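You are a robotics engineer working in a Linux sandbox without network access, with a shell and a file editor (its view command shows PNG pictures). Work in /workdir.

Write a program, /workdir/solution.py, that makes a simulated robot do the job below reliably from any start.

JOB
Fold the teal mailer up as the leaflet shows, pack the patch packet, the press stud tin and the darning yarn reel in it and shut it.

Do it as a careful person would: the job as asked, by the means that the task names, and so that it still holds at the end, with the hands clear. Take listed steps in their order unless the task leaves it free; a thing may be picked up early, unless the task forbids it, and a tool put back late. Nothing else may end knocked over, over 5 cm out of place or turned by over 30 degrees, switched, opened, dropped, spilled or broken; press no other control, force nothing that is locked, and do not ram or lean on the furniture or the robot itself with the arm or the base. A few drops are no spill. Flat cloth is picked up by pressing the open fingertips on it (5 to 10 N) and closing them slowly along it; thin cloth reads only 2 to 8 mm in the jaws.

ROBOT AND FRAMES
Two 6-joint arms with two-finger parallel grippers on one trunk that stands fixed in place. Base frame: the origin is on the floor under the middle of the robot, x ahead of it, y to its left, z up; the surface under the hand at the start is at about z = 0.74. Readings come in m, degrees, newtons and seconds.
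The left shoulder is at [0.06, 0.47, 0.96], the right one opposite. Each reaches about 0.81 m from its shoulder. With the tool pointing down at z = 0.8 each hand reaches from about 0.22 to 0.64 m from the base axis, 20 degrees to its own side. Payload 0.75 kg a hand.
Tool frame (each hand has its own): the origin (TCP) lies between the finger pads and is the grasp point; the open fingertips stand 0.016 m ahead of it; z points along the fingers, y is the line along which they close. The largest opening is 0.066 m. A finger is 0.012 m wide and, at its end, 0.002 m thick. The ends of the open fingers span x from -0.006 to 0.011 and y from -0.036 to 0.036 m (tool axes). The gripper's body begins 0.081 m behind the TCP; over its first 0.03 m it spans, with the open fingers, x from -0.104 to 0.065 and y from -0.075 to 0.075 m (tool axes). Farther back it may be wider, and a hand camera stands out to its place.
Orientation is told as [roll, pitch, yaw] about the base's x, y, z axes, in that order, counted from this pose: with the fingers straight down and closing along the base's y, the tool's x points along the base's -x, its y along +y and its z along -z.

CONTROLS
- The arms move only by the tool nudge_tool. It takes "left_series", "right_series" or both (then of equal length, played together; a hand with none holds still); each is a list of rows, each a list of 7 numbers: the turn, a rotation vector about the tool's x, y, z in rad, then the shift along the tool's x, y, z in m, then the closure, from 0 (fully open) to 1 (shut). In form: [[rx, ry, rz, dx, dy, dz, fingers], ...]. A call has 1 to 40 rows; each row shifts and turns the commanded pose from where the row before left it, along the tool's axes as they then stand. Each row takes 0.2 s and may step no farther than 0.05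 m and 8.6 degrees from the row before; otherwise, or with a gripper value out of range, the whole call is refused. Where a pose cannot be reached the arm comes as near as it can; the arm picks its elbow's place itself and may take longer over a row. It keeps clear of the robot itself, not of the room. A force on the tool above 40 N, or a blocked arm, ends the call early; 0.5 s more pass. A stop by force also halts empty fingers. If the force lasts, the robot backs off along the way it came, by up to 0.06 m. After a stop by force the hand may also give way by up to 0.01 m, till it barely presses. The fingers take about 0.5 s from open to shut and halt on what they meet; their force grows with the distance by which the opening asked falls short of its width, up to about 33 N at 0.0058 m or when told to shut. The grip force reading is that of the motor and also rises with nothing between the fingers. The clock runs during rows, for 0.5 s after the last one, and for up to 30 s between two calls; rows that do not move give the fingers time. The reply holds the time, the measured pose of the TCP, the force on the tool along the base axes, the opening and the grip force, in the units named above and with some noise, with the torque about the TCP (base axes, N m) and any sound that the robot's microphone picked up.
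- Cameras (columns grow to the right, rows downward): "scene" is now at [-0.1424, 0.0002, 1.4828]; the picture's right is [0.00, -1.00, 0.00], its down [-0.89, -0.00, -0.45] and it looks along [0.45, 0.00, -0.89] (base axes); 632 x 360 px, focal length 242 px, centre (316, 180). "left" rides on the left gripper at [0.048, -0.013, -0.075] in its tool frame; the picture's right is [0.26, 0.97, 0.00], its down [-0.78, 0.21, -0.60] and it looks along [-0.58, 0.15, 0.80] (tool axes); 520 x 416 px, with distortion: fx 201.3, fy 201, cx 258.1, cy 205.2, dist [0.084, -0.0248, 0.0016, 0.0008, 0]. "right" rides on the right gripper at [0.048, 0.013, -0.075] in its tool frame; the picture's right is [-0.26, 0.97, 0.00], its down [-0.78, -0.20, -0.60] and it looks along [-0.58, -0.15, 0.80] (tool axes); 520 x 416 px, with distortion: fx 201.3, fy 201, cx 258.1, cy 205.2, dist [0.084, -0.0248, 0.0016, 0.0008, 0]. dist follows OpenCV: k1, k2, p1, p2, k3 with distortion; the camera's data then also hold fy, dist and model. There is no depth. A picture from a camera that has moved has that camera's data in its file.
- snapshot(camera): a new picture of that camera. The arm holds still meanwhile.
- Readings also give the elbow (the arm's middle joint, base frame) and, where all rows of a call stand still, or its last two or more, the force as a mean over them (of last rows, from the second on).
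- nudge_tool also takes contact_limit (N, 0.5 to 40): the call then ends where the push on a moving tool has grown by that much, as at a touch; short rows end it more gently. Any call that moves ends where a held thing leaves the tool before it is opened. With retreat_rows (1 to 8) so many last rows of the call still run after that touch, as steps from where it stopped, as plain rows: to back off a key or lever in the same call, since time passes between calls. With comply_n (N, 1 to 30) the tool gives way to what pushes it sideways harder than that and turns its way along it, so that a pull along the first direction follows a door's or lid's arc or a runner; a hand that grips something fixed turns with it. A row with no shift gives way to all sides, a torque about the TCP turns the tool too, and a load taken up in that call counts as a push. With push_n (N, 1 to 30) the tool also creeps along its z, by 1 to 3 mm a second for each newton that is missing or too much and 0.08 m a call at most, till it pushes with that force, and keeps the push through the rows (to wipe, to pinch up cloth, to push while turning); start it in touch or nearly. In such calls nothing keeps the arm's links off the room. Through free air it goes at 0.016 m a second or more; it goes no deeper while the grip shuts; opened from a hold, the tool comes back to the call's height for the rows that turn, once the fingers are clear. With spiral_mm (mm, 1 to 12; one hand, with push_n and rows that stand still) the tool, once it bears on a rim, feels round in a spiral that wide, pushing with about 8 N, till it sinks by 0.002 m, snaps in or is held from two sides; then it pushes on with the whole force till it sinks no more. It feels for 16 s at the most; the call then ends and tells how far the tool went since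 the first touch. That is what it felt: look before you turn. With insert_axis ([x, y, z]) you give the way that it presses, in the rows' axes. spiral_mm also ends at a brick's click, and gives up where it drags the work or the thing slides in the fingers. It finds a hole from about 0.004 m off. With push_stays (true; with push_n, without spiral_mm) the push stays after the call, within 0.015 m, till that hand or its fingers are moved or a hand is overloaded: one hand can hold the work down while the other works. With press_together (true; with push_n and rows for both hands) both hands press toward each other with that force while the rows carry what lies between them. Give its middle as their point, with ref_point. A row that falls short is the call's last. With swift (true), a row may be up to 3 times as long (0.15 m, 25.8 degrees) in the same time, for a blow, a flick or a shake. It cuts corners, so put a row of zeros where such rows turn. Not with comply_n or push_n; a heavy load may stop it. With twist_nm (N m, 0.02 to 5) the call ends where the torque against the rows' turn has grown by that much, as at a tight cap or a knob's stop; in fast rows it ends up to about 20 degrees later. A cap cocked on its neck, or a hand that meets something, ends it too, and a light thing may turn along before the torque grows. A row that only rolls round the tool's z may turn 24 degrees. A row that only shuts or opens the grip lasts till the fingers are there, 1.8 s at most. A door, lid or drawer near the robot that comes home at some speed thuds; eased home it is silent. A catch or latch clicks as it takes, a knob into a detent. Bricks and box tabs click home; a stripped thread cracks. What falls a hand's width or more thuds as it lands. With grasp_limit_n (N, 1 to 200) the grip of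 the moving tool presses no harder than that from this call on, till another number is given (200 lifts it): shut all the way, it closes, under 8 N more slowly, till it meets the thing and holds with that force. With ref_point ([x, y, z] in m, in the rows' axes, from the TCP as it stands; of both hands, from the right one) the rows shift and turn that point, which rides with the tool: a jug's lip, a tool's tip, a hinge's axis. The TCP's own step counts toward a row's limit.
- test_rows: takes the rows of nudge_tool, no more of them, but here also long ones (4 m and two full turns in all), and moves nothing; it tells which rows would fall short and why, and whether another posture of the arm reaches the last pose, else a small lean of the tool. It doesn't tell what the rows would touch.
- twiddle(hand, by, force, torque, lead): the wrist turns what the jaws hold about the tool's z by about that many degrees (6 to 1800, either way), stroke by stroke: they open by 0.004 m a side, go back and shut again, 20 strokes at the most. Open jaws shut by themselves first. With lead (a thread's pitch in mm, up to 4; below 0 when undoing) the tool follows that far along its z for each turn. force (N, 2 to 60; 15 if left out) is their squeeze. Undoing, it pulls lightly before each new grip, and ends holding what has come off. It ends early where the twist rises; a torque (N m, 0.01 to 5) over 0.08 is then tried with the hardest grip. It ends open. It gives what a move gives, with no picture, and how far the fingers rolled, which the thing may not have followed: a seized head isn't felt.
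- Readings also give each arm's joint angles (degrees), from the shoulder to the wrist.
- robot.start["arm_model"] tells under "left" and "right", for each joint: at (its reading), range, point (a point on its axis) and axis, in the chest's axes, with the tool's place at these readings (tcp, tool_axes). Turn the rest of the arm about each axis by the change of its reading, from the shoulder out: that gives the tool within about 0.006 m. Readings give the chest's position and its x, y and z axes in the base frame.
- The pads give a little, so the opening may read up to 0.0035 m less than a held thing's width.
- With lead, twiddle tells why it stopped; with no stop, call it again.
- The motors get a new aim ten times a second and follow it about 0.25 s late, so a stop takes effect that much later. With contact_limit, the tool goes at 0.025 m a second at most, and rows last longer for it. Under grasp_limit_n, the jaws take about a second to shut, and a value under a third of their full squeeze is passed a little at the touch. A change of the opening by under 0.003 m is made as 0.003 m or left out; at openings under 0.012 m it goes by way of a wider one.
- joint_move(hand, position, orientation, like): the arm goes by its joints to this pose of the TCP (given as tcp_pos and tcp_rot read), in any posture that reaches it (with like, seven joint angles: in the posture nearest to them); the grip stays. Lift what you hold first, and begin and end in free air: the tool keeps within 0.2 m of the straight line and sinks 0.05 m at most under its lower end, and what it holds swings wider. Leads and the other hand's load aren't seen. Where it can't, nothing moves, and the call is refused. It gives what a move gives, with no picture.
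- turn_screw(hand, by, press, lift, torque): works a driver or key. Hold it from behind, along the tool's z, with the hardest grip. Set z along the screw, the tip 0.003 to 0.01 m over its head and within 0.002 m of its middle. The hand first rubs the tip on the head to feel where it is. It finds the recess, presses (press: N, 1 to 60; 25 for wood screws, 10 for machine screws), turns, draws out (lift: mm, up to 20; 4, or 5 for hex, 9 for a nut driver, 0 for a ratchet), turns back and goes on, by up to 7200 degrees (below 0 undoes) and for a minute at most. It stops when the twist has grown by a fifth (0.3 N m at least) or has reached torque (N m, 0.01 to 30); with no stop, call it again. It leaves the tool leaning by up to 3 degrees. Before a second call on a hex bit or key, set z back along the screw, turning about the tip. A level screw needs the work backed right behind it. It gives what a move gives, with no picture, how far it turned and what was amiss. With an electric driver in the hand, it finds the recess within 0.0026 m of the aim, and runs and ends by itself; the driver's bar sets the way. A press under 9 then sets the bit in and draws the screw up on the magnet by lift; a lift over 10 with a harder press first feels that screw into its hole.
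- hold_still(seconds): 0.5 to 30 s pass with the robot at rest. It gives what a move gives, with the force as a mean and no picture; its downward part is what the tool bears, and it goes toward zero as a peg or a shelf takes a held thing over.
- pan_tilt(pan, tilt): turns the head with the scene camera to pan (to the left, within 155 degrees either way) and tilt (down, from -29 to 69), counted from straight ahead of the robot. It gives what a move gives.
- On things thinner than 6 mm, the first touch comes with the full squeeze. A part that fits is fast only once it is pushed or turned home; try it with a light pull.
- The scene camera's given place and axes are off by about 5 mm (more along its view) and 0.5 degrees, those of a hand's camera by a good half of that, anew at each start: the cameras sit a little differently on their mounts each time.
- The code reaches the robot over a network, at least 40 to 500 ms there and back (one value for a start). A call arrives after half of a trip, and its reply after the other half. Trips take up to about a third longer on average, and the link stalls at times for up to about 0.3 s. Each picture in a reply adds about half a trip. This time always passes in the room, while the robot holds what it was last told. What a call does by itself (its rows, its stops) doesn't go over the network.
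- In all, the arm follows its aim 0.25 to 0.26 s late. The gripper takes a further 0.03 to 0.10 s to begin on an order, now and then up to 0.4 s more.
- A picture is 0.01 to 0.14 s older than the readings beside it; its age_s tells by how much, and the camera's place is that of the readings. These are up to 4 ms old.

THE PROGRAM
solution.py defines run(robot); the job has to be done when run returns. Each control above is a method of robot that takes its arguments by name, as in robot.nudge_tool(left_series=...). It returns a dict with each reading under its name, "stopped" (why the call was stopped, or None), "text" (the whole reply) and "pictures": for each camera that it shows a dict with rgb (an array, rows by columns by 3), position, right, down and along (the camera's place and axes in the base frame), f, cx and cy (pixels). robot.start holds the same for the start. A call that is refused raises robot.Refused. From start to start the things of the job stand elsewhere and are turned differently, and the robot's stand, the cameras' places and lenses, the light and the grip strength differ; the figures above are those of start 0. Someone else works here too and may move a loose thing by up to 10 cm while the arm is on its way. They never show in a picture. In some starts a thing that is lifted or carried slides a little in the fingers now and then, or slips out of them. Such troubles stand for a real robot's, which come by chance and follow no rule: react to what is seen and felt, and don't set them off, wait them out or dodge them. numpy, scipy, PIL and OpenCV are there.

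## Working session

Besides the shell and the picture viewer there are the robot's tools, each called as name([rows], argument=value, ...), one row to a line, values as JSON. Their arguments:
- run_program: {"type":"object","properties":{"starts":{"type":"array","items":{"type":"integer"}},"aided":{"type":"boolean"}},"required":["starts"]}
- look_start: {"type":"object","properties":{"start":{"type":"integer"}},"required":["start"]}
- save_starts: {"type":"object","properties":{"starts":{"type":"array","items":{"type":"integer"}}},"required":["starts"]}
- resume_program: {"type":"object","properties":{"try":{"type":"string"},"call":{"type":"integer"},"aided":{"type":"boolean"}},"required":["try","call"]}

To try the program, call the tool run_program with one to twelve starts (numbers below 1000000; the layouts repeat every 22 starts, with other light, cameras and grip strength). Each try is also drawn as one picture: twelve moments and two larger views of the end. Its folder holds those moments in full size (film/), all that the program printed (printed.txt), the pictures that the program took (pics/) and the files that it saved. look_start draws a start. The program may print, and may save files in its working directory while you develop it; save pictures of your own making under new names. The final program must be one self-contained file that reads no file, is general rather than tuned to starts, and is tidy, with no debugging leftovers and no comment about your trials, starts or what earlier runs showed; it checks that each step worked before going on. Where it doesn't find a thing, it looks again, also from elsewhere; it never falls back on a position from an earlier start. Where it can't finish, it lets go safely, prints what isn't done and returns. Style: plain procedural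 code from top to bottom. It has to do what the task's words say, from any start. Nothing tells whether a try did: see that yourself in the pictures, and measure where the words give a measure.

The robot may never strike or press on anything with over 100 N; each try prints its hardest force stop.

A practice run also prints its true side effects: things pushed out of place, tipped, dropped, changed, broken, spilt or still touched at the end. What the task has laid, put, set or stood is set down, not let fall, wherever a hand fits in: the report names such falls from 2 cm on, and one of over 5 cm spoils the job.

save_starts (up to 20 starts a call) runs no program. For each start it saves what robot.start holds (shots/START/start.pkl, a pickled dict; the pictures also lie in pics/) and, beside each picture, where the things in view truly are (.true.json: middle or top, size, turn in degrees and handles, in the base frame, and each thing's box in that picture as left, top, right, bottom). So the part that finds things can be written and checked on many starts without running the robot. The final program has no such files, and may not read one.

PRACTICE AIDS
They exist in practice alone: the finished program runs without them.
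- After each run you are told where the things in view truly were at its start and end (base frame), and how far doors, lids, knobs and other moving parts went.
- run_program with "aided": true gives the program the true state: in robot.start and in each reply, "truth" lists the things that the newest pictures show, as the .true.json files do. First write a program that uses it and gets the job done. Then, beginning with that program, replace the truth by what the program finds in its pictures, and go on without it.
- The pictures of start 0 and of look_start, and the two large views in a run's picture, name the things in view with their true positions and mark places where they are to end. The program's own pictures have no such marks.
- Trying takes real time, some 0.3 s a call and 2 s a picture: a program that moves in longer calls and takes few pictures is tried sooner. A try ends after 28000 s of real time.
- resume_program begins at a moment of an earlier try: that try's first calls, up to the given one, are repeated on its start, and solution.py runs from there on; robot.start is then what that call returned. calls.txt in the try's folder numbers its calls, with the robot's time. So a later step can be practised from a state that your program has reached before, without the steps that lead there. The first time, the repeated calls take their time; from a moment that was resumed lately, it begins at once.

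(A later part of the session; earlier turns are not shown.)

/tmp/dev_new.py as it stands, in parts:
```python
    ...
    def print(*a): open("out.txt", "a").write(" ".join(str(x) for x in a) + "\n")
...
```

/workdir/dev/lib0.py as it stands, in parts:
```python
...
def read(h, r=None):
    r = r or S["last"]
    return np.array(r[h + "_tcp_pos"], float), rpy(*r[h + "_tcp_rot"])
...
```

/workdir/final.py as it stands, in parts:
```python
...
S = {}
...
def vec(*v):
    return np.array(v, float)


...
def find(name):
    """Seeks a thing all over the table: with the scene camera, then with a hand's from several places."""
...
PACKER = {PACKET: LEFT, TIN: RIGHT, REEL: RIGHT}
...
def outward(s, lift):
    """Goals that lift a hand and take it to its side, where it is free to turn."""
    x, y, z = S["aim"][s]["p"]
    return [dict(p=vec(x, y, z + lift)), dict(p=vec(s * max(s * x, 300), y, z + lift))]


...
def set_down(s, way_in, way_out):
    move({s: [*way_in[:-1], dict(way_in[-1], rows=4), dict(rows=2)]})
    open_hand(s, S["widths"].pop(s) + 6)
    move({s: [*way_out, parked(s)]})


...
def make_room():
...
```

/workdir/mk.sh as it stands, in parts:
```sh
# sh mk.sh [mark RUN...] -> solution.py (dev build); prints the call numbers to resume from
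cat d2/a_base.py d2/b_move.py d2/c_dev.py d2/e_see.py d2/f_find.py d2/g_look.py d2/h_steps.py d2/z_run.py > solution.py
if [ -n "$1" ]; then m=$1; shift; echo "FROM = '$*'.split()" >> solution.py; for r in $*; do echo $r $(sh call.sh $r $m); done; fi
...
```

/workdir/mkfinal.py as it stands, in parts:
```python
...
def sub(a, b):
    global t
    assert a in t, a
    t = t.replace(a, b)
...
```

```bash
cd /workdir && sed -n 885,1186p solution.py
```

```text
# ---------------------------------------------------------------- gripping the mailer

HOME, TRAY_HOME, BRINK = 378, 372, TABLE_EDGE + 72


def lid_grip(s):
    return "lid", vec(64 * s, 154, MID), tool((s * cos(20), sin(20), 0), (0, -1, 0))


def wall_grip(s, lean=37, x=25):
    return "front", vec(x * s, -76, MID), tool((s * sin(lean), -cos(lean), 0), (s, 0, 0))


def pinch(grips, distance, opening, via=None):
    """Each hand comes to its grip along its fingers, looks from close by and takes the card."""
    move({s: [*(via or {}).get(s, ()), backed(on(*grip), distance, gap=opening, wrist=1)] for s, grip in grips.items()})
    for _ in range(3):
        expected = {s: on(*grip)["p"] for s, grip in grips.items()}
        look(*grips)
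        if all(np.linalg.norm(on(*grip)["p"] - expected[s]) < 12 for s, grip in grips.items()):
            break
        move({s: [backed(on(*grip), distance)] for s, grip in grips.items()})
    move({s: [backed(on(*grip), 0.6 * distance), on(*grip)] for s, grip in grips.items()})
    settle(*grips, within=3, tries=1)
    move({s: [dict(gap=0, rows=4), dict(rows=2)] for s in grips})
    require(all(1 < gap(s) < 5 for s in grips), "the fingers missed the card")
    S["hold"].update(grips)
    S["widths"].update(dict.fromkeys(grips, 2))
    look(*grips)


def let_go(hands, distance, opening, lift=0):
    for s in hands:
        del S["hold"][s], S["widths"][s]
    free = {s: dict(S["aim"][s], p=S["aim"][s]["p"] + lift * UP, gap=opening, push=NO_PUSH) for s in hands}
    move({s: [dict(gap=opening, rows=3, push=NO_PUSH), free[s], backed(free[s], distance)] for s in hands})


def bent(angles, doubt=4):
    S["box"] = dict(S["box"], **angles)
    S["doubt"].update(dict.fromkeys(angles, doubt))


# ---------------------------------------------------------------- front and back walls

# For pulling and for pushing the blank: where a fingertip lands, where it seats, its wrist's and its camera's side,
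# and the lift in N that keeps it from wedging on the table when it slides away from its shoulder.
EAR_NOTCH = dict(landing=(155, 71), seat=(145.5, 61), wrist=(0.2, -0.2, 1), camera=(1, 1, 0), lift=4)
WING_NOTCH = dict(landing=(116, 119), seat=(104.5, 116), wrist=(-0.12, 0.12, 1), camera=(-1, -1, 0), lift=1)


def slide_to(y):
    """Two fingertips in the blank's notches push it until it lies square in the middle, at this distance."""
    def at(s, spot, z, box, **more):
        notch, mirror = notches[s], vec(s, 1, 1)
        return on("base", mirror * (*notch[spot], z), tool(mirror * notch["wrist"], mirror * notch["camera"]), box=box, **more)

    def sliding(s, box):
        goal, here = at(s, "seat", 0, box), S["aim"][s]["p"]
        away = unit(goal["p"] - here + 0.01) @ unit((here - shoulder(s)) * (1, 1, 0))
        return dict(goal, push=(notches[s]["lift"] * max(away, 0) - 2) * UP)

    place = lambda: vec(*S["box"]["p"][:2], yaw_of(S["box"]))
    missing = lambda: vec(0, y, 0) - place()
    for _ in range(6):
        look()
        if (abs(missing()) < (12, 3.5, 2.2)).all():
            return
        onward = {s: (vec(145 * s, y, 0) - on("base", (145 * s, 0, 0))["p"]) @ S["box"]["R"][:, 1] for s in HAND}
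        notches = {s: WING_NOTCH if onward[s] > 0 else EAR_NOTCH for s in HAND}
        move({s: [at(s, "landing", 45, S["box"], gap=0, wrist=1)] for s in HAND})
        expected = missing()
        look(LEFT, RIGHT)
        if abs(missing() - expected).max() > 6:
            continue
        ahead = place()
        box = flat_box(*ahead)
        move({s: [at(s, "landing", 8, box)] for s in HAND})
        settle(LEFT, RIGHT, within=3, tries=1)
        move({s: [at(s, "landing", 0, box, rows=2), {}, at(s, "seat", 0, box, rows=3, push=-2 * UP)] for s in HAND})
        for gain in (0.95, 0.8, 0.8, 0.8, 0.8):
            way = [flat_box(*(ahead + u * gain * missing())) for u in np.linspace(0.2, 1, 5)]
            ahead = ahead + gain * missing()
            move({s: [*(sliding(s, box) for box in way), {}] for s in HAND}, step=8)
            lag = np.mean([S["aim"][s]["p"] - tip_pose(s)[0] for s in HAND], 0)
            S["box"] = flat_box(*(ahead - lag * (1, 1, 0)))
            look(LEFT, RIGHT)
            if (abs(missing()) < (8, 2, 1.3)).all() or abs(ahead - place()).max() > 30:
                break
        clear = {s: tip_pose(s)[0] + 4 * unit(at(s, "landing", 0, S["box"])["p"] - at(s, "seat", 0, S["box"])["p"]) for s in HAND}
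        move({s: [dict(p=clear[s], rows=2), dict(p=clear[s] + 6 * UP, rows=2, push=NO_PUSH),
                  dict(p=clear[s] + (60 * s, 0, 110))] for s in HAND})
    require(False, "the mailer does not come to lie square")


def take_by_lid():
    """The right hand presses the front wall down over the table's edge, so the lid rises for the left hand."""
    slide_to(BRINK)
    flat = S["box"]
    R = tool((0.3, 0.42, 1), (0, 1, 0))
    press = lambda z, **more: on("base", (35, -102, z), R, box=flat, **more)
    raised = lambda a: tipped(flat, (0, TABLE_EDGE - flat["p"][1], 0), (a, 0, 0))
    ready = backed(on(*lid_grip(LEFT), box=raised(28)), 90, gap=66, wrist=1)
    move({RIGHT: [on("base", (110, 20, 100)), on("base", (60, -40, 100), R, wrist=1), press(25)],
          LEFT: [on("base", (-150, 60, 150)), ready]})
    settle(RIGHT)
    move({RIGHT: [press(4, rows=3), press(-10, rows=5)]})
    S["box"] = raised(28)
    look(LEFT, others=[raised(a) for a in range(0, 46, 3)])
    require(S["box"]["p"][2] > 22, "the lid did not rise")
    pinch({LEFT: lid_grip(LEFT)}, 70, 66)
    move({RIGHT: [press(10, rows=3), on("base", (45, -95, 50), box=flat), on("base", (130, -60, 190), box=flat), parked(RIGHT)]})


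def pitched(y, z, a, x=0, **angles):
    return shaped(p=vec(x, y, z), R=rx(-a), **angles)


def take_by_front():
    """The left hand lifts the blank by its lid and holds the front wall out for the right hand."""
    follow(tipped(pitched(HOME, 0, 0), (0, -110, 0), (22, 0, 0), (-10, -70, 34)), pitched(325, 145, 0, -30), pitched(345, 200, 25, -30))
    bent({name: S["box"][name] for name in ("front", "back", "lid")}, 3)
    grip = wall_grip(RIGHT, 21, 64)
    pinch({RIGHT: grip}, 70, 66, via={RIGHT: [dict(on(*grip), p=vec(170, 250, 320), wrist=1)]})


def fold_back_wall():
    """The hands on the lid and on the front wall fold the back wall far over, so that it stays upright."""
    follow(pitched(360, 160, 32, -20, front=6, back=50, lid=0), pitched(HOME, 110, 46, front=12, back=120))
    settle(LEFT, RIGHT, within=3, tries=1)
    follow(pitched(HOME, 110, 46, front=12, back=158, lid=-11))
    for _ in range(5):
        settle(LEFT, RIGHT, tries=1)
        wait(2.5)
    S["trim"] = {s: np.zeros(6) for s in HAND}
    follow(pitched(HOME, 80, 25, front=40, back=95, lid=0), pitched(HOME, 25, 5, front=80, back=90), pitched(HOME, 6, 0, front=89, back=90))
    settle(LEFT, RIGHT, within=3, tries=2)
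    bent({side(s, "back ear"): -8 for s in HAND}, 5)
    look(LEFT, RIGHT)
    follow(shaped(p=vec(0, HOME, 1), R=EYE, front=92, back=89, lid=0))
    let_go([LEFT], 80, 60)
    look(LEFT)
    require(S["box"]["back"] > 78, "the back wall does not stay up")


def raise_walls():
    if not S["hold"]:
        make_room()
        take_by_lid()
    if LEFT not in S["hold"]:
        pinch({LEFT: lid_grip(LEFT)}, 70, 66)
    if RIGHT not in S["hold"]:
        take_by_front()
    fold_back_wall()


def hold_front(s, y=HOME):
    """Hand s takes over the front wall, stands it upright and sets the mailer down square in the middle."""
    if s not in S["hold"]:
        grip = wall_grip(s)
        pinch({s: grip}, 60, 30, via={s: [backed(on(*grip), 110, wrist=1)]})
    if -s in S["hold"]:
        let_go([-s], 60, 30, lift=14)
        move({-s: [on("base", (-200 * s, -60, 170))]})
    level = shaped(p=vec(0, y, 1), R=EYE, front=91)
    follow(dict(level, p=vec(0, y, 5)), level)
    settle(s, within=2.5, tries=1)
    look()


# ---------------------------------------------------------------- ears and side walls

def finger(point, R, opening, other, **more):
    """A goal that puts one fingertip at a point of the mailer, with the second finger toward the side given."""
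    half = R[:, 1] * np.sign(R[:, 1] @ other) * opening / 2
    return on("base", vec(*point) + half, R, gap=opening, **more)


def fold_ear(s, wall):
    """Pushes an ear round its crease with one finger and squeezes it toward its wall."""
    f = 1 if wall == "back" else -1
    name = side(s, wall + " ear")
    R = tool((s * sin(61), -0.06 * f, cos(61)), (0, -0.04, -1))
    at = lambda x, y, opening, **more: finger((s * x, f * y, 33), R, opening, (0, f, 0), **more)
    hold_front(-s)
    ready = at(122, 85, 42)
    move({s: [dict(ready, p=ready["p"] + vec(70 * s, 0, 45), wrist=1), ready]})
    move({s: [at(124, 56, 44), at(120, 38, 46), at(108, 26, 48), dict(rows=4), at(92, 20, 48), at(84, 20, 45), at(74, 22, 39),
              at(62, 30, 29), at(58, 42, 14)]}, step=12)
    wait(2.5)
    bent({name: 160}, 2)
    look()
    squeezed = gap(s) < 19 and np.linalg.norm(tip_pose(s)[0] - at(58, 42, 14)["p"]) < 14
    loose = at(66, 25, 35)["p"]
    move({s: [at(66, 25, 35), dict(p=loose + vec(22 * s, 0, 36)), dict(p=loose + vec(60 * s, 0, 45)),
              dict(p=loose + vec(110 * s, -55 * f, 55))]})
    bent({name: 95}, 6)
    look(s, others=[shaped(**{name: a}) for a in range(-20, 51, 10)])
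    require(squeezed and 78 < S["box"][name] < 112, "the %s does not stay folded" % name)


def leaning(s, a, back=None):
    """Tool axes for the work on a side wall: leaning outward by a, and back from the lid when nearly upright."""
    return ry(s * a) @ rx(back or np.interp(a, (0, 10, 30), (30, 15, 0))) @ tool((0, 0, 1), (0, -1, 0))


def backstop(x, y, z, **more):
    return on("base", (x, y, z), tool((0.72, 0.45, 0.53), (0.2, -0.3, -1)), gap=0, **more)


def stand_back_wall():
    """Nudges the back wall upright, so that its ears leave room under the side walls' tops."""
    move({RIGHT: [backstop(210, 80, 110, wrist=1), backstop(110, 85, 45), backstop(75, 72, 42),
                  backstop(75, 53, 42, rows=4), dict(rows=3)]})
    move({RIGHT: [backstop(75, 72, 42, rows=6), backstop(110, 85, 45), backstop(210, 80, 110)]})
    look()


def roll_wall(s):
    """Gets a finger under a side panel, curls it over the ears and squeezes it down inside."""
    def at(x, z, a, opening, back=None, **more):
        return finger((s * x, np.interp(z, (30, 80), (2, -12)), z), leaning(s, a, back), opening, (s, 0, 0), **more)

    curled = lambda *angles: dict(zip((side(s, part) for part in ("outer", "top", "inner")), angles))
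    hold_front(-s)
    if s == RIGHT:
        stand_back_wall()
    level = S["box"]
    lying, kinked = level[side(s, "outer")] < 30, level[side(s, "top")] > 35
    if lying:
        ready, under = at(250, 50, 55, 0, wrist=1), [at(185, 42, 55, 0), at(130, 26, 55, 0)] if kinked else [at(185, 38, 55, 0)]
        rolled = dict(tipped(level, (-93.3 * s, 0, 0), (0, -14 * s, 0)), **{side(-s, "outer"): max(level[side(-s, "outer")], 14)})
        move({s: [dict(ready, p=ready["p"] + 60 * UP)]})
        follow(rolled)
        move({s: [ready, *under]})
        follow(level)
    if lying and kinked:
        move({s: [at(118, 36, 45, 0), at(101, 42, 30, 0), dict(rows=15), at(170, 50, 50, 0, rows=6)]})
    if lying and not kinked:
        way = [at(165, 62, 48, 0), at(135, 80, 30, 0), at(102, 84, 10, 20), at(78, 73, 0, 36), at(68, 62, 0, 40), at(63, 45, 0, 42)]
    else:
        way = [at(160, 120, 45, 60, wrist=1), at(105, 78, 45, 60), at(74, 76, 32, 48), at(58, 68, 25, 42, 5), at(56, 58, 15, 41, 18),
               at(56, 50, 10, 40, 30), at(58, 36, 0, 38)]
    S["heard"] = ""
    move({s: [*way, at(62, 18, 0, 40)]}, step=12)
    move({s: [at(68, 22, 0, 32, rows=2), at(76, 27, 0, 21, rows=3), at(82, 32, 0, 13, rows=3), at(86.5, 35, 0, 7, rows=3), dict(rows=2)]})
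    squeezed = gap(s)
    move({s: [at(86.5, 30, 0, 7, rows=4, push=-12 * UP), dict(rows=2)]})
    bent(curled(90, 80, 100), 2)
    move({s: [at(84, 24, 0, 12, rows=3, push=NO_PUSH), at(76, 24, 0, 28, rows=2), at(76, 80, 0, 28), at(110, 110, 20, 0)]})
    look(s, others=[shaped(**curled(a, *rest)) for a in range(0, 71, 10) for rest in ((0.7 * a, 1.2 * a), (88, 0))])
    require(5 < squeezed < 13 and S["box"][side(s, "outer")] > 80, "the %s wall does not stay rolled" % HAND[s])


def lock_wall(s):
    """Rolls a side wall and presses on its inner ridge until both its tabs have clicked into their slots."""
    press = lambda z, **more: on("base", (68 * s, 0, z), leaning(s, 52), gap=0, **more)
    roll_wall(s)
    for force in (16, 20, 24):
        move({s: [press(75), press(57, rows=2), press(57, push=-force * UP, rows=4), dict(rows=2)]})
        move({s: [press(60, push=NO_PUSH, rows=2), on("base", (110 * s, 0, 110))]})
        if S["heard"].count("click") >= 2:
            break
    require("click" in S["heard"], "the %s wall does not lock" % HAND[s])
    bent({side(s, "outer"): 90, side(s, "top"): 86, side(s, "inner"): 93, side(s, "front ear"): 90, side(s, "back ear"): 90}, 0.5)
    bent({"front": 89, "back": 89}, 1.5)
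    look(s)


def slide_tray():
    """The open jaws straddle the tray's two front corners, or its two back corners, and push it to the middle."""
    def at(s, box, clear=0, z=26, **more):
        R = tool((s * sin(50), 0, cos(50)), (0, 0.36 * f, -1))
        return on("base", (s * (86 + clear), f * (28 + min(clear / 2, 12)), z), R, box=box, gap=66, **more)

    place, goal = vec(*S["box"]["p"][:2], yaw_of(S["box"])), vec(0, TRAY_HOME, 0)
    f = 1 if place[1] > goal[1] else -1
    way = [flat_box(*(place + u * (goal - place))) for u in np.linspace(0, 1, 5)]
    move({s: [at(s, way[0], 100, 110, wrist=1), at(s, way[0], 24)] for s in HAND})
    settle(LEFT, RIGHT, within=3, tries=1)
    move({s: [*(at(s, box, rows=3, push=vec(-2 * s, -f, 0)) for box in way), {}] for s in HAND})
    S["box"] = shaped(p=way[-1]["p"], R=way[-1]["R"])
    move({s: [at(s, way[-1], 24, rows=3, push=NO_PUSH), at(s, way[-1], 100, 110), parked(s)] for s in HAND})


def centre_tray():
    """Leaves the tray square in the middle, with both hands free."""
    for s in list(S["hold"]):
        move({-s: [*outward(-s, 20), parked(-s)]})
        hold_front(s, TRAY_HOME)
        let_go([s], 60, 30, lift=14)
        move({s: [on("base", (220 * s, -40, 150)), parked(s)]})
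    for _ in range(3):
        look()
        x, y, _ = S["box"]["p"]
        if abs(x) < 20 and -4 < y - TRAY_HOME < 14 and abs(yaw_of(S["box"])) < 6:
            return
        slide_tray()
    require(False, "the tray does not come to stand square")


# ---------------------------------------------------------------- the things
```

```bash
cd /workdir && sed -n 1228,1500p solution.py; python3 - <<'EOF'
import ast, re
t = open('/workdir/solution.py').read(); tree = ast.parse(t)
names = [n.name for n in tree.body if isinstance(n, ast.FunctionDef)]
for n in tree.body:
    if isinstance(n, ast.Assign):
        for x in n.targets:
            names += [e.id for e in ast.walk(x) if isinstance(e, ast.Name)]
print("unused:", [n for n in names if len(re.findall(r"\b%s\b" % n, t)) < 2])
EOF
```

```text
def in_tray(p):
    return S["box"]["left top"] > 45 and (abs((p - S["box"]["p"]) @ S["box"]["R"]) < (85, 53, 60)).all()


def grasp_of(name, thing, may_fetch, turn_cost):
    """The easiest grasp of a thing across its width, and the place from which the hand's camera sees the thing aslant.

    Where the grip for packing is hard to take, one with the camera underneath serves to fetch the thing.
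    """
    s, obstacles = PACKER[name], obstacles_for(name)
    R, z = grip_of(name)
    yaws = thing["yaw"] + vec(-90, 90) if name == PACKET or thing["lying"] else np.arange(-165, 181, 15)
    if in_tray(thing["p"]):
        R = tilted(19 + 0.42 * (thing["p"] - S["box"]["p"])[1])
        return dict(p=thing["p"] + (z + CARD) * UP, R=rz(min(yaws, key=abs)) @ R, gap=2 * SIZE[name][1] + 14, fetch=False)

    def merit(grasp):
        places = [p, grasp["sight"], p + 50 * UP, p + 100 * UP, p + (60 * s, 0, 70)]
        worth = min(20, *(ease(s, place, grasp["R"], obstacles) for place in places))
        worth -= turn_cost * np.linalg.norm(turn_of(grasp["R"] @ S["aim"][s]["R"].T))
        return min(worth, worth / 8) if grasp["fetch"] else worth

    p, grips = thing["p"] + z * UP, [(R, (0, 55, 35), False)] + [(tilted(-a), (0, 0, 60), True) for a in (20, 32) if may_fetch]
    grasps = [dict(p=p, R=rz(a) @ R, gap=66, sight=p + rz(a) @ sight, fetch=fetch) for a in yaws for R, sight, fetch in grips]
    return max(grasps, key=merit)


def pick_up(name, may_fetch=True):
    s, width = PACKER[name], 2 * SIZE[name][1]
    above = lambda grasp, up, **more: dict(grasp, p=grasp["p"] + up * UP, **more)
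    for _ in range(5):
        thing = find(name)
        grasp = grasp_of(name, thing, may_fetch, 0.01)
        if in_tray(thing["p"]):
            move({s: [parked(s), dict(grasp, p=vec(250 * s, 330, 130), wrist=1), dict(p=grasp["p"] + (0, -20, 100))]})
        else:
            beside = dict(grasp, p=vec(300 * s, min(thing["p"][1], 560), 150), wrist=1)
            move({s: [beside, above(grasp, 90), dict(p=grasp["sight"]), {}]})
            thing = find_in(snap(s), name, thing["p"], (35, 35))
        if thing:
            grasp = grasp_of(name, thing, grasp["fetch"], 0.1)
            move({s: [above(grasp, 35, wrist=1), dict(grasp, rows=4)]})
            settle(s, within=2, tries=1)
            play({s: [dict(S["aim"][s], gap=0)] * 8}, grasp_limit_n=7.5)
            if -8 < gap(s) - width < 3:
                S["widths"][s], S["fetching"] = width, grasp["fetch"]
                return
            open_hand(s, grasp["gap"])
        move({s: [*outward(s, 100), parked(s)]})
    require(False, "the %s could not be picked up" % name)


def outward(s, lift):
    """Goals that lift a hand and take it to its side, where it is free to turn."""
    x, y, z = S["aim"][s]["p"]
    return [dict(p=vec(x, y, z + lift)), dict(p=vec(s * max(s * x, 300), y, z + lift))]


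def open_hand(s, opening):
    """Opens the fingers, and only then lifts the limit on their force."""
    opened = dict(S["aim"][s], gap=min(opening, 66))
    play({s: [opened] * 4})
    play({s: [opened]}, grasp_limit_n=200)


def set_down(s, way_in, way_out):
    move({s: [*way_in[:-1], dict(way_in[-1], rows=4), dict(rows=2)]})
    open_hand(s, S["widths"].pop(s) + 6)
    move({s: [*way_out, parked(s)]})


def in_the_way(p, radius):
    """Whether a thing there would be met by the blank on its way to the table's edge, or by the later work."""
    if abs(p[0]) < (265 if p[1] < HOME + 90 + radius else 150) + radius:
        return True
    for u in np.linspace(0, 1, 6):
        rim = RIM @ rz(u * yaw_of(S["box"])).T + u * S["box"]["p"] + (1 - u) * vec(0, BRINK, 0)
        if np.linalg.norm((rim - p)[:, :2], axis=1).min() < radius + 22:
            return True
    return False


def set_aside(name):
    """Takes a held thing, just clear of the table, to the nearest free spot in easy reach that it can get to in a straight line.

    A long thing that had to be fetched is turned on the way, so that it lies as it will in the tray.
    """
    s, thing, obstacles = PACKER[name], S["things"][name], obstacles_for(name)
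    here, R = vec(*S["aim"][s]["p"][:2], grip_of(name)[1]), S["aim"][s]["R"]
    spin = wrap(90 - thing["yaw"], 180) if S["fetching"] and (name == PACKET or thing["lying"]) else 0
    spots = [vec(x * s, y, here[2]) for x in range(200, 420, 10) for y in range(280, 560, 10) if np.hypot(x - 470, y - 60) < 510]
    spots.sort(key=lambda p: np.linalg.norm(p - here))
    merit = lambda p: min(ease(s, here + u * (p - here), rz(u * spin) @ R, obstacles) + 8 * (1 - u) for u in (0.25, 0.5, 0.75, 1))
    apart = lambda p: np.linalg.norm((obstacles - p)[:, :2], axis=1).min(initial=100) > radius_of(name) + 25
    free = [p for p in spots if apart(p) and not in_the_way(p, radius_of(name) + 10)]
    require(free, "there is no room to set the %s aside" % name)
    spot = max(free[:60], key=lambda p: min(merit(p), 10) - np.linalg.norm(p - here) / 20)
    set_down(s, [dict(p=here + 10 * UP), dict(p=spot + 10 * UP, R=rz(spin) @ R), dict(p=spot)], [dict(p=spot + 70 * UP)])
    thing.update(p=spot * (1, 1, 0), yaw=thing["yaw"] + spin)


def make_room():
    for name in PACKER:
        find(name)
    for name in PACKER:
        if in_the_way(S["things"][name]["p"], radius_of(name)):
            pick_up(name)
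            set_aside(name)


def lies_in_tray(view, name):
    """Whether something other than teal card shows where a thing's top should be."""
    x, y = BERTH[name]
    spots = [on("base", (x + dx, y + dy, CARD + SIZE[name][2]))["p"] for dx in range(-12, 13, 4) for dy in range(-12, 13, 4)]
    share = (tealness(colours(view, project(view, np.array([spots])))) < 0.08).mean()
    return share > 0.3


def pack(name):
    s, (x, y) = PACKER[name], BERTH[name]
    R, z = grip_of(name)
    put = lambda up, dy=0: on("base", (x, y + dy, CARD + z + up), R)
    if s not in S["widths"]:
        centre_tray()
        p = find(name)["p"]
        if in_tray(p) and (name == REEL or np.linalg.norm(p - put(-z)["p"]) < 10):
            del S["things"][name]
            return
        pick_up(name)
    if S["fetching"]:
        set_aside(name)
        pick_up(name, may_fetch=False)
    way = [dict(p=S["aim"][s]["p"] + 25 * UP)]
    if not in_tray(S["aim"][s]["p"]):
        move({s: [*outward(s, 55), on("base", (290 * s, 0, z + 55), R, wrist=1), on("base", (190 * s, -20, z + 75), R)]})
        look(s)
        way = [on("base", (170 * s, -20, z + 85), R), put(80, -20)]
    set_down(s, [*way, put(25, -3), put(0)], [put(30, -3), put(85, -20), on("base", (290 * s, -20, 140))])
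    del S["things"][name]
    require(lies_in_tray(look()[0], name), "the %s is not in the tray" % name)


# ---------------------------------------------------------------- the lid

def crease_wings():
    """Both hands pinch the lid's wings and bend them inward, first together, then each far over."""
    grips = {s: (side(s, "wing"), vec(107 * s, 176, MID), tool((s * cos(65), sin(65), 0), (s, 0, 0))) for s in HAND}
    centre_tray()
    pinch(grips, 60, 40)
    wings = lambda left, right: shaped(**{"left wing": left, "right wing": right})
    for shape in (wings(55, 55), wings(106, 55), wings(55, 106)):
        follow(shape, push={s: (-2 * s, 0, 0) for s in HAND})
        wait(2.5)
    follow(dict(wings(62, 62), p=vec(0, TRAY_HOME - 5, 0), R=EYE), dict(wings(60, 60), p=vec(0, TRAY_HOME - 5, 0), R=EYE))
    let_go(HAND, 50, 16)
    bent({side(s, "wing"): 58 for s in HAND}, 8)
    look(LEFT, RIGHT)


def squeeze_wings():
    """With one finger behind the lid, the other folds each wing nearly flat, so that it stays square."""
    def at(s, angle, opening, d=32, **more):
        point = vec(s * (82.5 + d * cos(angle)), 175, MID + d * sin(angle) - opening / 2)
        return on("lid", point, tool((s * cos(8), sin(8), 0), (0, -1, 0)), gap=opening, **more)

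    centre_tray()
    move({s: [backed(at(s, 50, 54), 45, wrist=1), at(s, 50, 54), at(s, 70, 54, rows=2), at(s, 90, 52, rows=2), at(s, 110, 46, rows=2),
              at(s, 130, 35, rows=2), at(s, 145, 23, rows=2), at(s, 162, 12, rows=2)] for s in HAND})
    wait(3.5)
    move({s: [at(s, 135, 34, rows=2), at(s, 108, 66, 60, rows=4), dict(rows=2), backed(at(s, 108, 66, 60), 85)] for s in HAND})
    bent({side(s, "wing"): 95 for s in HAND}, 6)
    look(LEFT, RIGHT, others=[shaped(**{side(s, "wing"): a}) for s in HAND for a in (20, 40, 60)])
    require(all(82 < S["box"][side(s, "wing")] < 110 for s in HAND), "the wings do not stay folded")


def look_at_lid():
    """Both hands look from the sides, where the lid and its tuck flap stand out against the table."""
    angles = [(0, 0), (0, 15), (0, 30), *((lid, 62) for lid in range(0, 61, 6)), (66, 105), (74, 100), (82, 94), (90, 88)]
    shapes = lambda: [shaped(lid=lid, tuck=tuck) for lid, tuck in angles]
    move({s: [dict(p=vec(230 * s, 400, 150), R=tool((0.82 * s, 0.1, 0.57), (0, -1, 0)), gap=66, wrist=1), {}] for s in HAND})
    S["doubt"].update(lid=3, tuck=6)
    views = look(LEFT, RIGHT, others=shapes())
    S["box"] = likeliest(views, shapes(), S["box"])


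def back_tray():
    """Sets the right fingertips against the back wall, so that the tray cannot slide away."""
    centre_tray()
    move({RIGHT: [backstop(170, 85, 110, wrist=1), backstop(30, 70, 50),
                  backstop(30, 56.5 - max(S["box"]["p"][1] - TRAY_HOME - 3, 0), 50, rows=4), {}]})
    settle(RIGHT, within=3, tries=1)
    note_backstop()


def leave_tray():
    move({LEFT: [dict(p=S["aim"][LEFT]["p"] + 30 * UP), parked(LEFT)], RIGHT: [backstop(50, 75, 48), backstop(200, 80, 110)]})


def note_backstop():
    p, onward = S["box"]["p"], S["box"]["R"][:, 1]
    S["box"] = shaped(p=p + onward * ((tip_pose(RIGHT)[0] - p) @ onward - 56.3))


def crease_tuck():
    """The right hand backs the tray while the left pinches the tuck flap and bends it."""
    back_tray()
    grip = "tuck", vec(30, 250, MID), tool((-cos(68), sin(68), 0), (-1, 0, 0))
    pinch({LEFT: grip}, 40, 40, via={LEFT: [on("base", (-170, 40, 220)), backed(on(*grip), 50, gap=40, wrist=1)]})
    follow(shaped(lid=6, tuck=30), shaped(lid=4, tuck=70), shaped(lid=1, tuck=99), push={LEFT: (0, 0, -2)})
    wait(3)
    follow(shaped(lid=2, tuck=57))
    let_go([LEFT], 45, 24)
    bent({"tuck": 55, "lid": 1})
    leave_tray()
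    look_at_lid()
    require(S["box"]["tuck"] > 42, "the tuck flap does not stay bent")


def on_tuck(lid, angle, opening, d=27, **more):
    """A goal with one fingertip on the tuck flap, bent to this angle, and the other behind the lid."""
    R = rx(-14) @ rz(np.interp(lid, (8, 42), (27, -4))) @ tool((0, 1, 0), (-1, 0, 0))
    first = vec(20, 216.4 + d * cos(angle), MID + d * sin(angle))
    return on("lid", first - R[:, 1] * np.sign(R[2, 1]) * opening / 2, R, box=shaped(lid=lid), gap=opening, **more)


def tuck_in():
    """Holds the tuck flap bent inward and swings the lid down until the flap is behind the front wall."""
    lid, start = S["box"]["lid"], min(S["box"]["tuck"], 68) - 12
    move({LEFT: [dict(parked(LEFT), gap=50), backed(on_tuck(lid, start, 50, 70), 35, wrist=1), backed(on_tuck(lid, start, 50), 30),
                 on_tuck(lid, start, 50), on_tuck(max(lid, 4), 75, 50, rows=2), on_tuck(max(lid, 15), 98, 42, rows=3),
                 on_tuck(max(lid, 20), 110, 32, rows=3), *(on_tuck(max(lid, a), 112, 31, rows=2) for a in (30, 40))]})
    for lids in ((50,), (57,), (61, 65), (70,)):
        note_backstop()
        move({LEFT: [*(on_tuck(a, 120, 27, rows=2) for a in lids), {}]})
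        if lids[0] < 60:
            settle(LEFT, within=2, tries=1)
        require(tip_pose(LEFT)[0][2] < S["aim"][LEFT]["p"][2] + 6, "the tuck flap is caught")
    note_backstop()
    move({LEFT: [on_lid(70, 30, rows=6), on_lid(70, 50, rows=2), dict(rows=2)]})


def on_lid(lid, opening, height=0, **more):
    """A goal with one fingertip on the lid, near its free edge, and the other in front of it."""
    R, first = rx(22) @ tool((0, 0, 1), (-1, 0, 0)), on("lid", (20, 202, -height), box=shaped(lid=lid))["p"]
    return dict(more, R=R, gap=opening, p=first - R[:, 1] * np.sign(R[1, 1]) * opening / 2)


def shut_lid():
    """Creases the tuck flap and tucks it in, as far as that is still to do, and presses the lid home."""
    look_at_lid()
    if S["box"]["tuck"] < 42:
        crease_tuck()
    back_tray()
    if S["box"]["lid"] < 63:
        tuck_in()
    else:
        move({LEFT: [parked(LEFT), on_lid(70, 50, 40, wrist=1)]})
    move({LEFT: [on_lid(80, 50, rows=3), on_lid(92, 50, rows=4, push=-5 * UP)]})
    wait(4)
    move({LEFT: [on_lid(90, 50, 40, push=NO_PUSH)]})
    bent({"lid": 90, "tuck": 88})
    leave_tray()
    look_at_lid()
    require(S["box"]["lid"] > 84, "the lid does not stay shut")


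# ---------------------------------------------------------------- the job

def retreat(aim):
    """A goal back along the fingers, but upward as far as that would bring the wrist too near to the robot."""
    goal, room = backed(aim, 60), max(backed(aim, WRIST)["p"][1] - 170, 0)
unused: ['run']
```

```bash
cd /workdir && python3 - <<'EOF'
exec(open('/workdir/ed.py').read())
sub('h_steps.py', '''def make_room():
    for name in PACKER:
        find(name)
''', '''def make_room():
    """Moves the things that are in the way; one that is still held after a mishap is first set down."""
    for s in list(S["widths"]):
        set_down(s, [dict(p=vec(*S["aim"][s]["p"][:2], 10))], outward(s, 70))
    for name in PACKER:
        find(name)
''')
EOF
python3 mkfinal.py && python3 d2/fake.py | tail -2 && cp final.py final_069.py && mkdir -p d2_069 && cp d2/[a-hz]_*.py d2_069/; cmp solution.py final_069.py && echo ready
```

```text
1564 lines; longest 140
0 out.txt
The mailer is folded, packed and shut.
ready
```

run_program(starts=[66,67,68,69,70,71,72,73,74,75,76,83])

```text
start 66: the program ran to its end; ended at 747 s after 335 calls; force stops 0; side effects: none; picture: runs/069_start66/film.png
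truly, at the start (base frame, m): teal mailer middle [0.367, -0.061, 0.741], turned -109.0 degrees; patch packet middle [0.491, 0.207, 0.749], turned 33.0 degrees; teal mailer inside top [0.371, -0.063, 0.743], turned -109.0 degrees; press stud tin middle [0.392, -0.326, 0.75], turned -70.0 degrees; darning yarn reel middle [0.536, -0.29, 0.755], turned -91.0 degrees; teal mailer left front ear middle [0.326, 0.073, 0.741], turned to -0.0 degrees (shut 90.0, open 0.0); teal mailer left outer wall middle [0.406, 0.055, 0.741], turned to -0.0 degrees (shut 90.0, open 0.0); teal mailer left wall top middle [0.417, 0.085, 0.741], turned to 0.0 degrees (shut 90.0, open 0.0); teal mailer left inner wall middle [0.427, 0.115, 0.741], turned to 0.0 degrees (shut 90.0, open 0.0); teal mailer front wall middle [0.289, -0.035, 0.741], turned to 0.0 degrees (shut 90.0, open 0.0); teal mailer left back ear middle [0.481, 0.02, 0.741], turned to 0.0 degrees (shut 90.0, open 0.0); teal mailer back wall middle [0.446, -0.088, 0.741], turned to -0.0 degrees (shut 90.0, open 0.0); teal mailer right inner wall middle [0.307, -0.238, 0.741], turned to 0.0 degrees (shut 90.0, open 0.0); teal mailer right back ear middle [0.408, -0.195, 0.741], turned to 0.0 degrees (shut 90.0, open 0.0); teal mailer right lid wing middle [0.49, -0.212, 0.741], turned to 0.0 degrees (shut 90.0, open 0.0); teal mailer right wall top middle [0.317, -0.208, 0.741], turned to 0.0 degrees (shut 90.0, open 0.0)
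truly, at the end (base frame, m): teal mailer middle [0.372, -0.001, 0.741], turned -90.0 degrees; teal mailer right wall top middle [0.373, -0.091, 0.8], turned to 89.1 degrees (shut 90.0, open 0.0); teal mailer left wall top middle [0.372, 0.089, 0.8], turned to 85.8 degrees (shut 90.0, open 0.0); teal mailer right outer wall middle [0.373, -0.095, 0.771], turned to 89.5 degrees (shut 90.0, open 0.0); teal mailer left outer wall middle [0.372, 0.093, 0.771], turned to 89.5 degrees (shut 90.0, open 0.0); teal mailer left inner wall middle [0.372, 0.085, 0.772], turned to 93.5 degrees (shut 90.0, open 0.0); teal mailer right inner wall middle [0.373, -0.087, 0.771], turned to 90.2 degrees (shut 90.0, open 0.0); teal mailer right lid wing middle [0.373, -0.081, 0.776], turned to 94.4 degrees (shut 90.0, open 0.0); teal mailer left lid wing middle [0.373, 0.079, 0.776], turned to 95.6 degrees (shut 90.0, open 0.0); teal mailer lid middle [0.373, -0.001, 0.797], turned to 91.5 degrees (shut 90.0, open 0.0); teal mailer back wall middle [0.426, -0.001, 0.771], turned to 91.1 degrees (shut 90.0, open 0.0); teal mailer tuck flap middle [0.321, -0.001, 0.769], turned to 88.1 degrees (shut 90.0, open 0.0); teal mailer front wall middle [0.318, -0.001, 0.77], turned to 89.3 degrees (shut 90.0, open 0.0); mailer leaflet middle [0.762, 0.044, 0.873], turned -80.0 degrees
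truly, parts that move: teal mailer left front ear turns from 90 (shut) to 0 (open) degrees: -0 at the start, -0 to 166 on the way, 89.5 at the end; teal mailer left outer wall turns from 90 (shut) to 0 (open) degrees: -0 at the start, -1.2 to 90.4 on the way, 89.5 at the end; teal mailer left wall top turns from 90 (shut) to 0 (open) degrees: 0 at the start, 0 to 98.6 on the way, 85.8 at the end; teal mailer left inner wall turns from 90 (shut) to 0 (open) degrees: 0 at the start, 0 to 107.4 on the way, 93.5 at the end; teal mailer front wall turns from 90 (shut) to 0 (open) degrees: 0 at the start, -3.7 to 90.5 on the way, 89.3 at the end; teal mailer left back ear turns from 90 (shut) to 0 (open) degrees: 0 at the start, -30.2 to 163.8 on the way, 89.5 at the end; teal mailer back wall turns from 90 (shut) to 0 (open) degrees: -0 at the start, -0.5 to 147.9 on the way, 91.1 at the end; teal mailer right inner wall turns from 90 (shut) to 0 (open) degrees: 0 at the start, 0 to 109.4 on the way, 90.2 at the end
The mailer is folded, packed and shut.

start 67: the program ran to its end; ended at 617 s after 324 calls; force stops 0; side effects: none; picture: runs/069_start67/film.png
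truly, at the start (base frame, m): teal mailer middle [0.376, 0.039, 0.741], turned -100.0 degrees; patch packet middle [0.345, 0.331, 0.749], turned 4.0 degrees; teal mailer inside top [0.38, 0.038, 0.743], turned -100.0 degrees; press stud tin middle [0.364, -0.319, 0.75], turned -50.0 degrees; darning yarn reel middle [0.538, -0.291, 0.755], turned -115.0 degrees; teal mailer left front ear middle [0.316, 0.165, 0.741], turned to -0.0 degrees (shut 90.0, open 0.0); teal mailer front wall middle [0.295, 0.054, 0.741], turned to 0.0 degrees (shut 90.0, open 0.0); teal mailer left outer wall middle [0.398, 0.159, 0.741], turned to -0.0 degrees (shut 90.0, open 0.0); teal mailer right inner wall middle [0.342, -0.145, 0.741], turned to 0.0 degrees (shut 90.0, open 0.0); teal mailer right wall top middle [0.348, -0.114, 0.741], turned to 0.0 degrees (shut 90.0, open 0.0); teal mailer right outer wall middle [0.354, -0.082, 0.741], turned to -0.0 degrees (shut 90.0, open 0.0); teal mailer left wall top middle [0.404, 0.191, 0.741], turned to 0.0 degrees (shut 90.0, open 0.0); teal mailer right front ear middle [0.275, -0.058, 0.741], turned to -0.0 degrees (shut 90.0, open 0.0); teal mailer left inner wall middle [0.41, 0.222, 0.741], turned to 0.0 degrees (shut 90.0, open 0.0); teal mailer left back ear middle [0.477, 0.136, 0.741], turned to 0.0 degrees (shut 90.0, open 0.0); teal mailer back wall middle [0.458, 0.024, 0.741], turned to -0.0 degrees (shut 90.0, open 0.0)
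truly, at the end (base frame, m): teal mailer middle [0.371, 0.001, 0.741], turned -91.0 degrees; teal mailer left wall top middle [0.373, 0.091, 0.799], turned to 91.6 degrees (shut 90.0, open 0.0); teal mailer right wall top middle [0.369, -0.089, 0.799], turned to 93.7 degrees (shut 90.0, open 0.0); teal mailer left outer wall middle [0.373, 0.095, 0.771], turned to 89.5 degrees (shut 90.0, open 0.0); teal mailer right outer wall middle [0.369, -0.092, 0.771], turned to 89.5 degrees (shut 90.0, open 0.0); teal mailer left inner wall middle [0.373, 0.088, 0.771], turned to 87.7 degrees (shut 90.0, open 0.0); teal mailer left lid wing middle [0.374, 0.082, 0.776], turned to 93.5 degrees (shut 90.0, open 0.0); teal mailer right inner wall middle [0.369, -0.085, 0.771], turned to 85.6 degrees (shut 90.0, open 0.0); teal mailer right lid wing middle [0.37, -0.078, 0.776], turned to 96.6 degrees (shut 90.0, open 0.0); teal mailer lid middle [0.372, 0.001, 0.797], turned to 91.5 degrees (shut 90.0, open 0.0); teal mailer back wall middle [0.425, 0.0, 0.771], turned to 91.1 degrees (shut 90.0, open 0.0); teal mailer tuck flap middle [0.32, 0.002, 0.769], turned to 88.1 degrees (shut 90.0, open 0.0); teal mailer front wall middle [0.317, 0.002, 0.77], turned to 89.3 degrees (shut 90.0, open 0.0); mailer leaflet middle [0.789, 0.082, 0.873], turned -94.0 degrees
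truly, parts that move: teal mailer left front ear turns from 90 (shut) to 0 (open) degrees: -0 at the start, -0 to 163.2 on the way, 89.5 at the end; teal mailer front wall turns from 90 (shut) to 0 (open) degrees: 0 at the start, -3.2 to 91.3 on the way, 89.3 at the end; teal mailer left outer wall turns from 90 (shut) to 0 (open) degrees: -0 at the start, -1.3 to 90.2 on the way, 89.5 at the end; teal mailer right inner wall turns from 90 (shut) to 0 (open) degrees: 0 at the start, 0 to 108 on the way, 85.6 at the end; teal mailer right wall top turns from 90 (shut) to 0 (open) degrees: 0 at the start, 0 to 98.5 on the way, 93.7 at the end; teal mailer right outer wall turns from 90 (shut) to 0 (open) degrees: -0 at the start, -1.3 to 90.1 on the way, 89.5 at the end; teal mailer left wall top turns from 90 (shut) to 0 (open) degrees: 0 at the start, 0 to 98.8 on the way, 91.6 at the end; teal mailer right front ear turns from 90 (shut) to 0 (open) degrees: -0 at the start, -1 to 161.5 on the way, 89.5 at the end
The mailer is folded, packed and shut.

start 68: the program ran to its end; ended at 666 s after 369 calls; force stops 0; side effects: none; picture: runs/069_start68/film.png
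truly, at the start (base frame, m): teal mailer middle [0.352, -0.029, 0.741], turned -116.0 degrees; patch packet middle [0.298, 0.24, 0.749], turned -32.0 degrees; teal mailer inside top [0.356, -0.03, 0.743], turned -116.0 degrees; press stud tin middle [0.314, -0.279, 0.75], turned -78.0 degrees; darning yarn reel middle [0.455, -0.293, 0.755], turned -68.0 degrees; teal mailer left front ear middle [0.329, 0.109, 0.741], turned to -0.0 degrees (shut 90.0, open 0.0); teal mailer left outer wall middle [0.406, 0.082, 0.741], turned to -0.0 degrees (shut 90.0, open 0.0); teal mailer left wall top middle [0.42, 0.111, 0.741], turned to 0.0 degrees (shut 90.0, open 0.0); teal mailer front wall middle [0.278, 0.008, 0.741], turned to 0.0 degrees (shut 90.0, open 0.0); teal mailer left inner wall middle [0.434, 0.139, 0.741], turned to 0.0 degrees (shut 90.0, open 0.0); teal mailer left back ear middle [0.476, 0.038, 0.741], turned to 0.0 degrees (shut 90.0, open 0.0); teal mailer right back ear middle [0.376, -0.166, 0.741], turned to 0.0 degrees (shut 90.0, open 0.0); teal mailer back wall middle [0.427, -0.065, 0.741], turned to -0.0 degrees (shut 90.0, open 0.0); teal mailer right wall top middle [0.284, -0.168, 0.741], turned to 0.0 degrees (shut 90.0, open 0.0); teal mailer right lid wing middle [0.455, -0.194, 0.741], turned to 0.0 degrees (shut 90.0, open 0.0); teal mailer right inner wall middle [0.27, -0.196, 0.741], turned to 0.0 degrees (shut 90.0, open 0.0)
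truly, at the end (base frame, m): teal mailer left wall top middle [0.382, 0.09, 0.8], turned to 84.0 degrees (shut 90.0, open 0.0); teal mailer right wall top middle [0.378, -0.091, 0.799], turned to 93.1 degrees (shut 90.0, open 0.0); teal mailer left outer wall middle [0.382, 0.093, 0.771], turned to 89.5 degrees (shut 90.0, open 0.0); teal mailer right outer wall middle [0.377, -0.094, 0.771], turned to 89.5 degrees (shut 90.0, open 0.0); teal mailer left inner wall middle [0.382, 0.086, 0.772], turned to 95.2 degrees (shut 90.0, open 0.0); teal mailer left lid wing middle [0.383, 0.081, 0.776], turned to 92.6 degrees (shut 90.0, open 0.0); teal mailer right inner wall middle [0.378, -0.087, 0.771], turned to 86.2 degrees (shut 90.0, open 0.0); teal mailer right lid wing middle [0.379, -0.08, 0.776], turned to 96.2 degrees (shut 90.0, open 0.0); teal mailer lid middle [0.38, 0.0, 0.797], turned to 91.5 degrees (shut 90.0, open 0.0); teal mailer back wall middle [0.433, -0.002, 0.771], turned to 91.1 degrees (shut 90.0, open 0.0); teal mailer tuck flap middle [0.328, 0.001, 0.769], turned to 88.1 degrees (shut 90.0, open 0.0); teal mailer front wall middle [0.325, 0.001, 0.77], turned to 89.3 degrees (shut 90.0, open 0.0); mailer leaflet middle [0.778, 0.097, 0.873], turned -90.0 degrees
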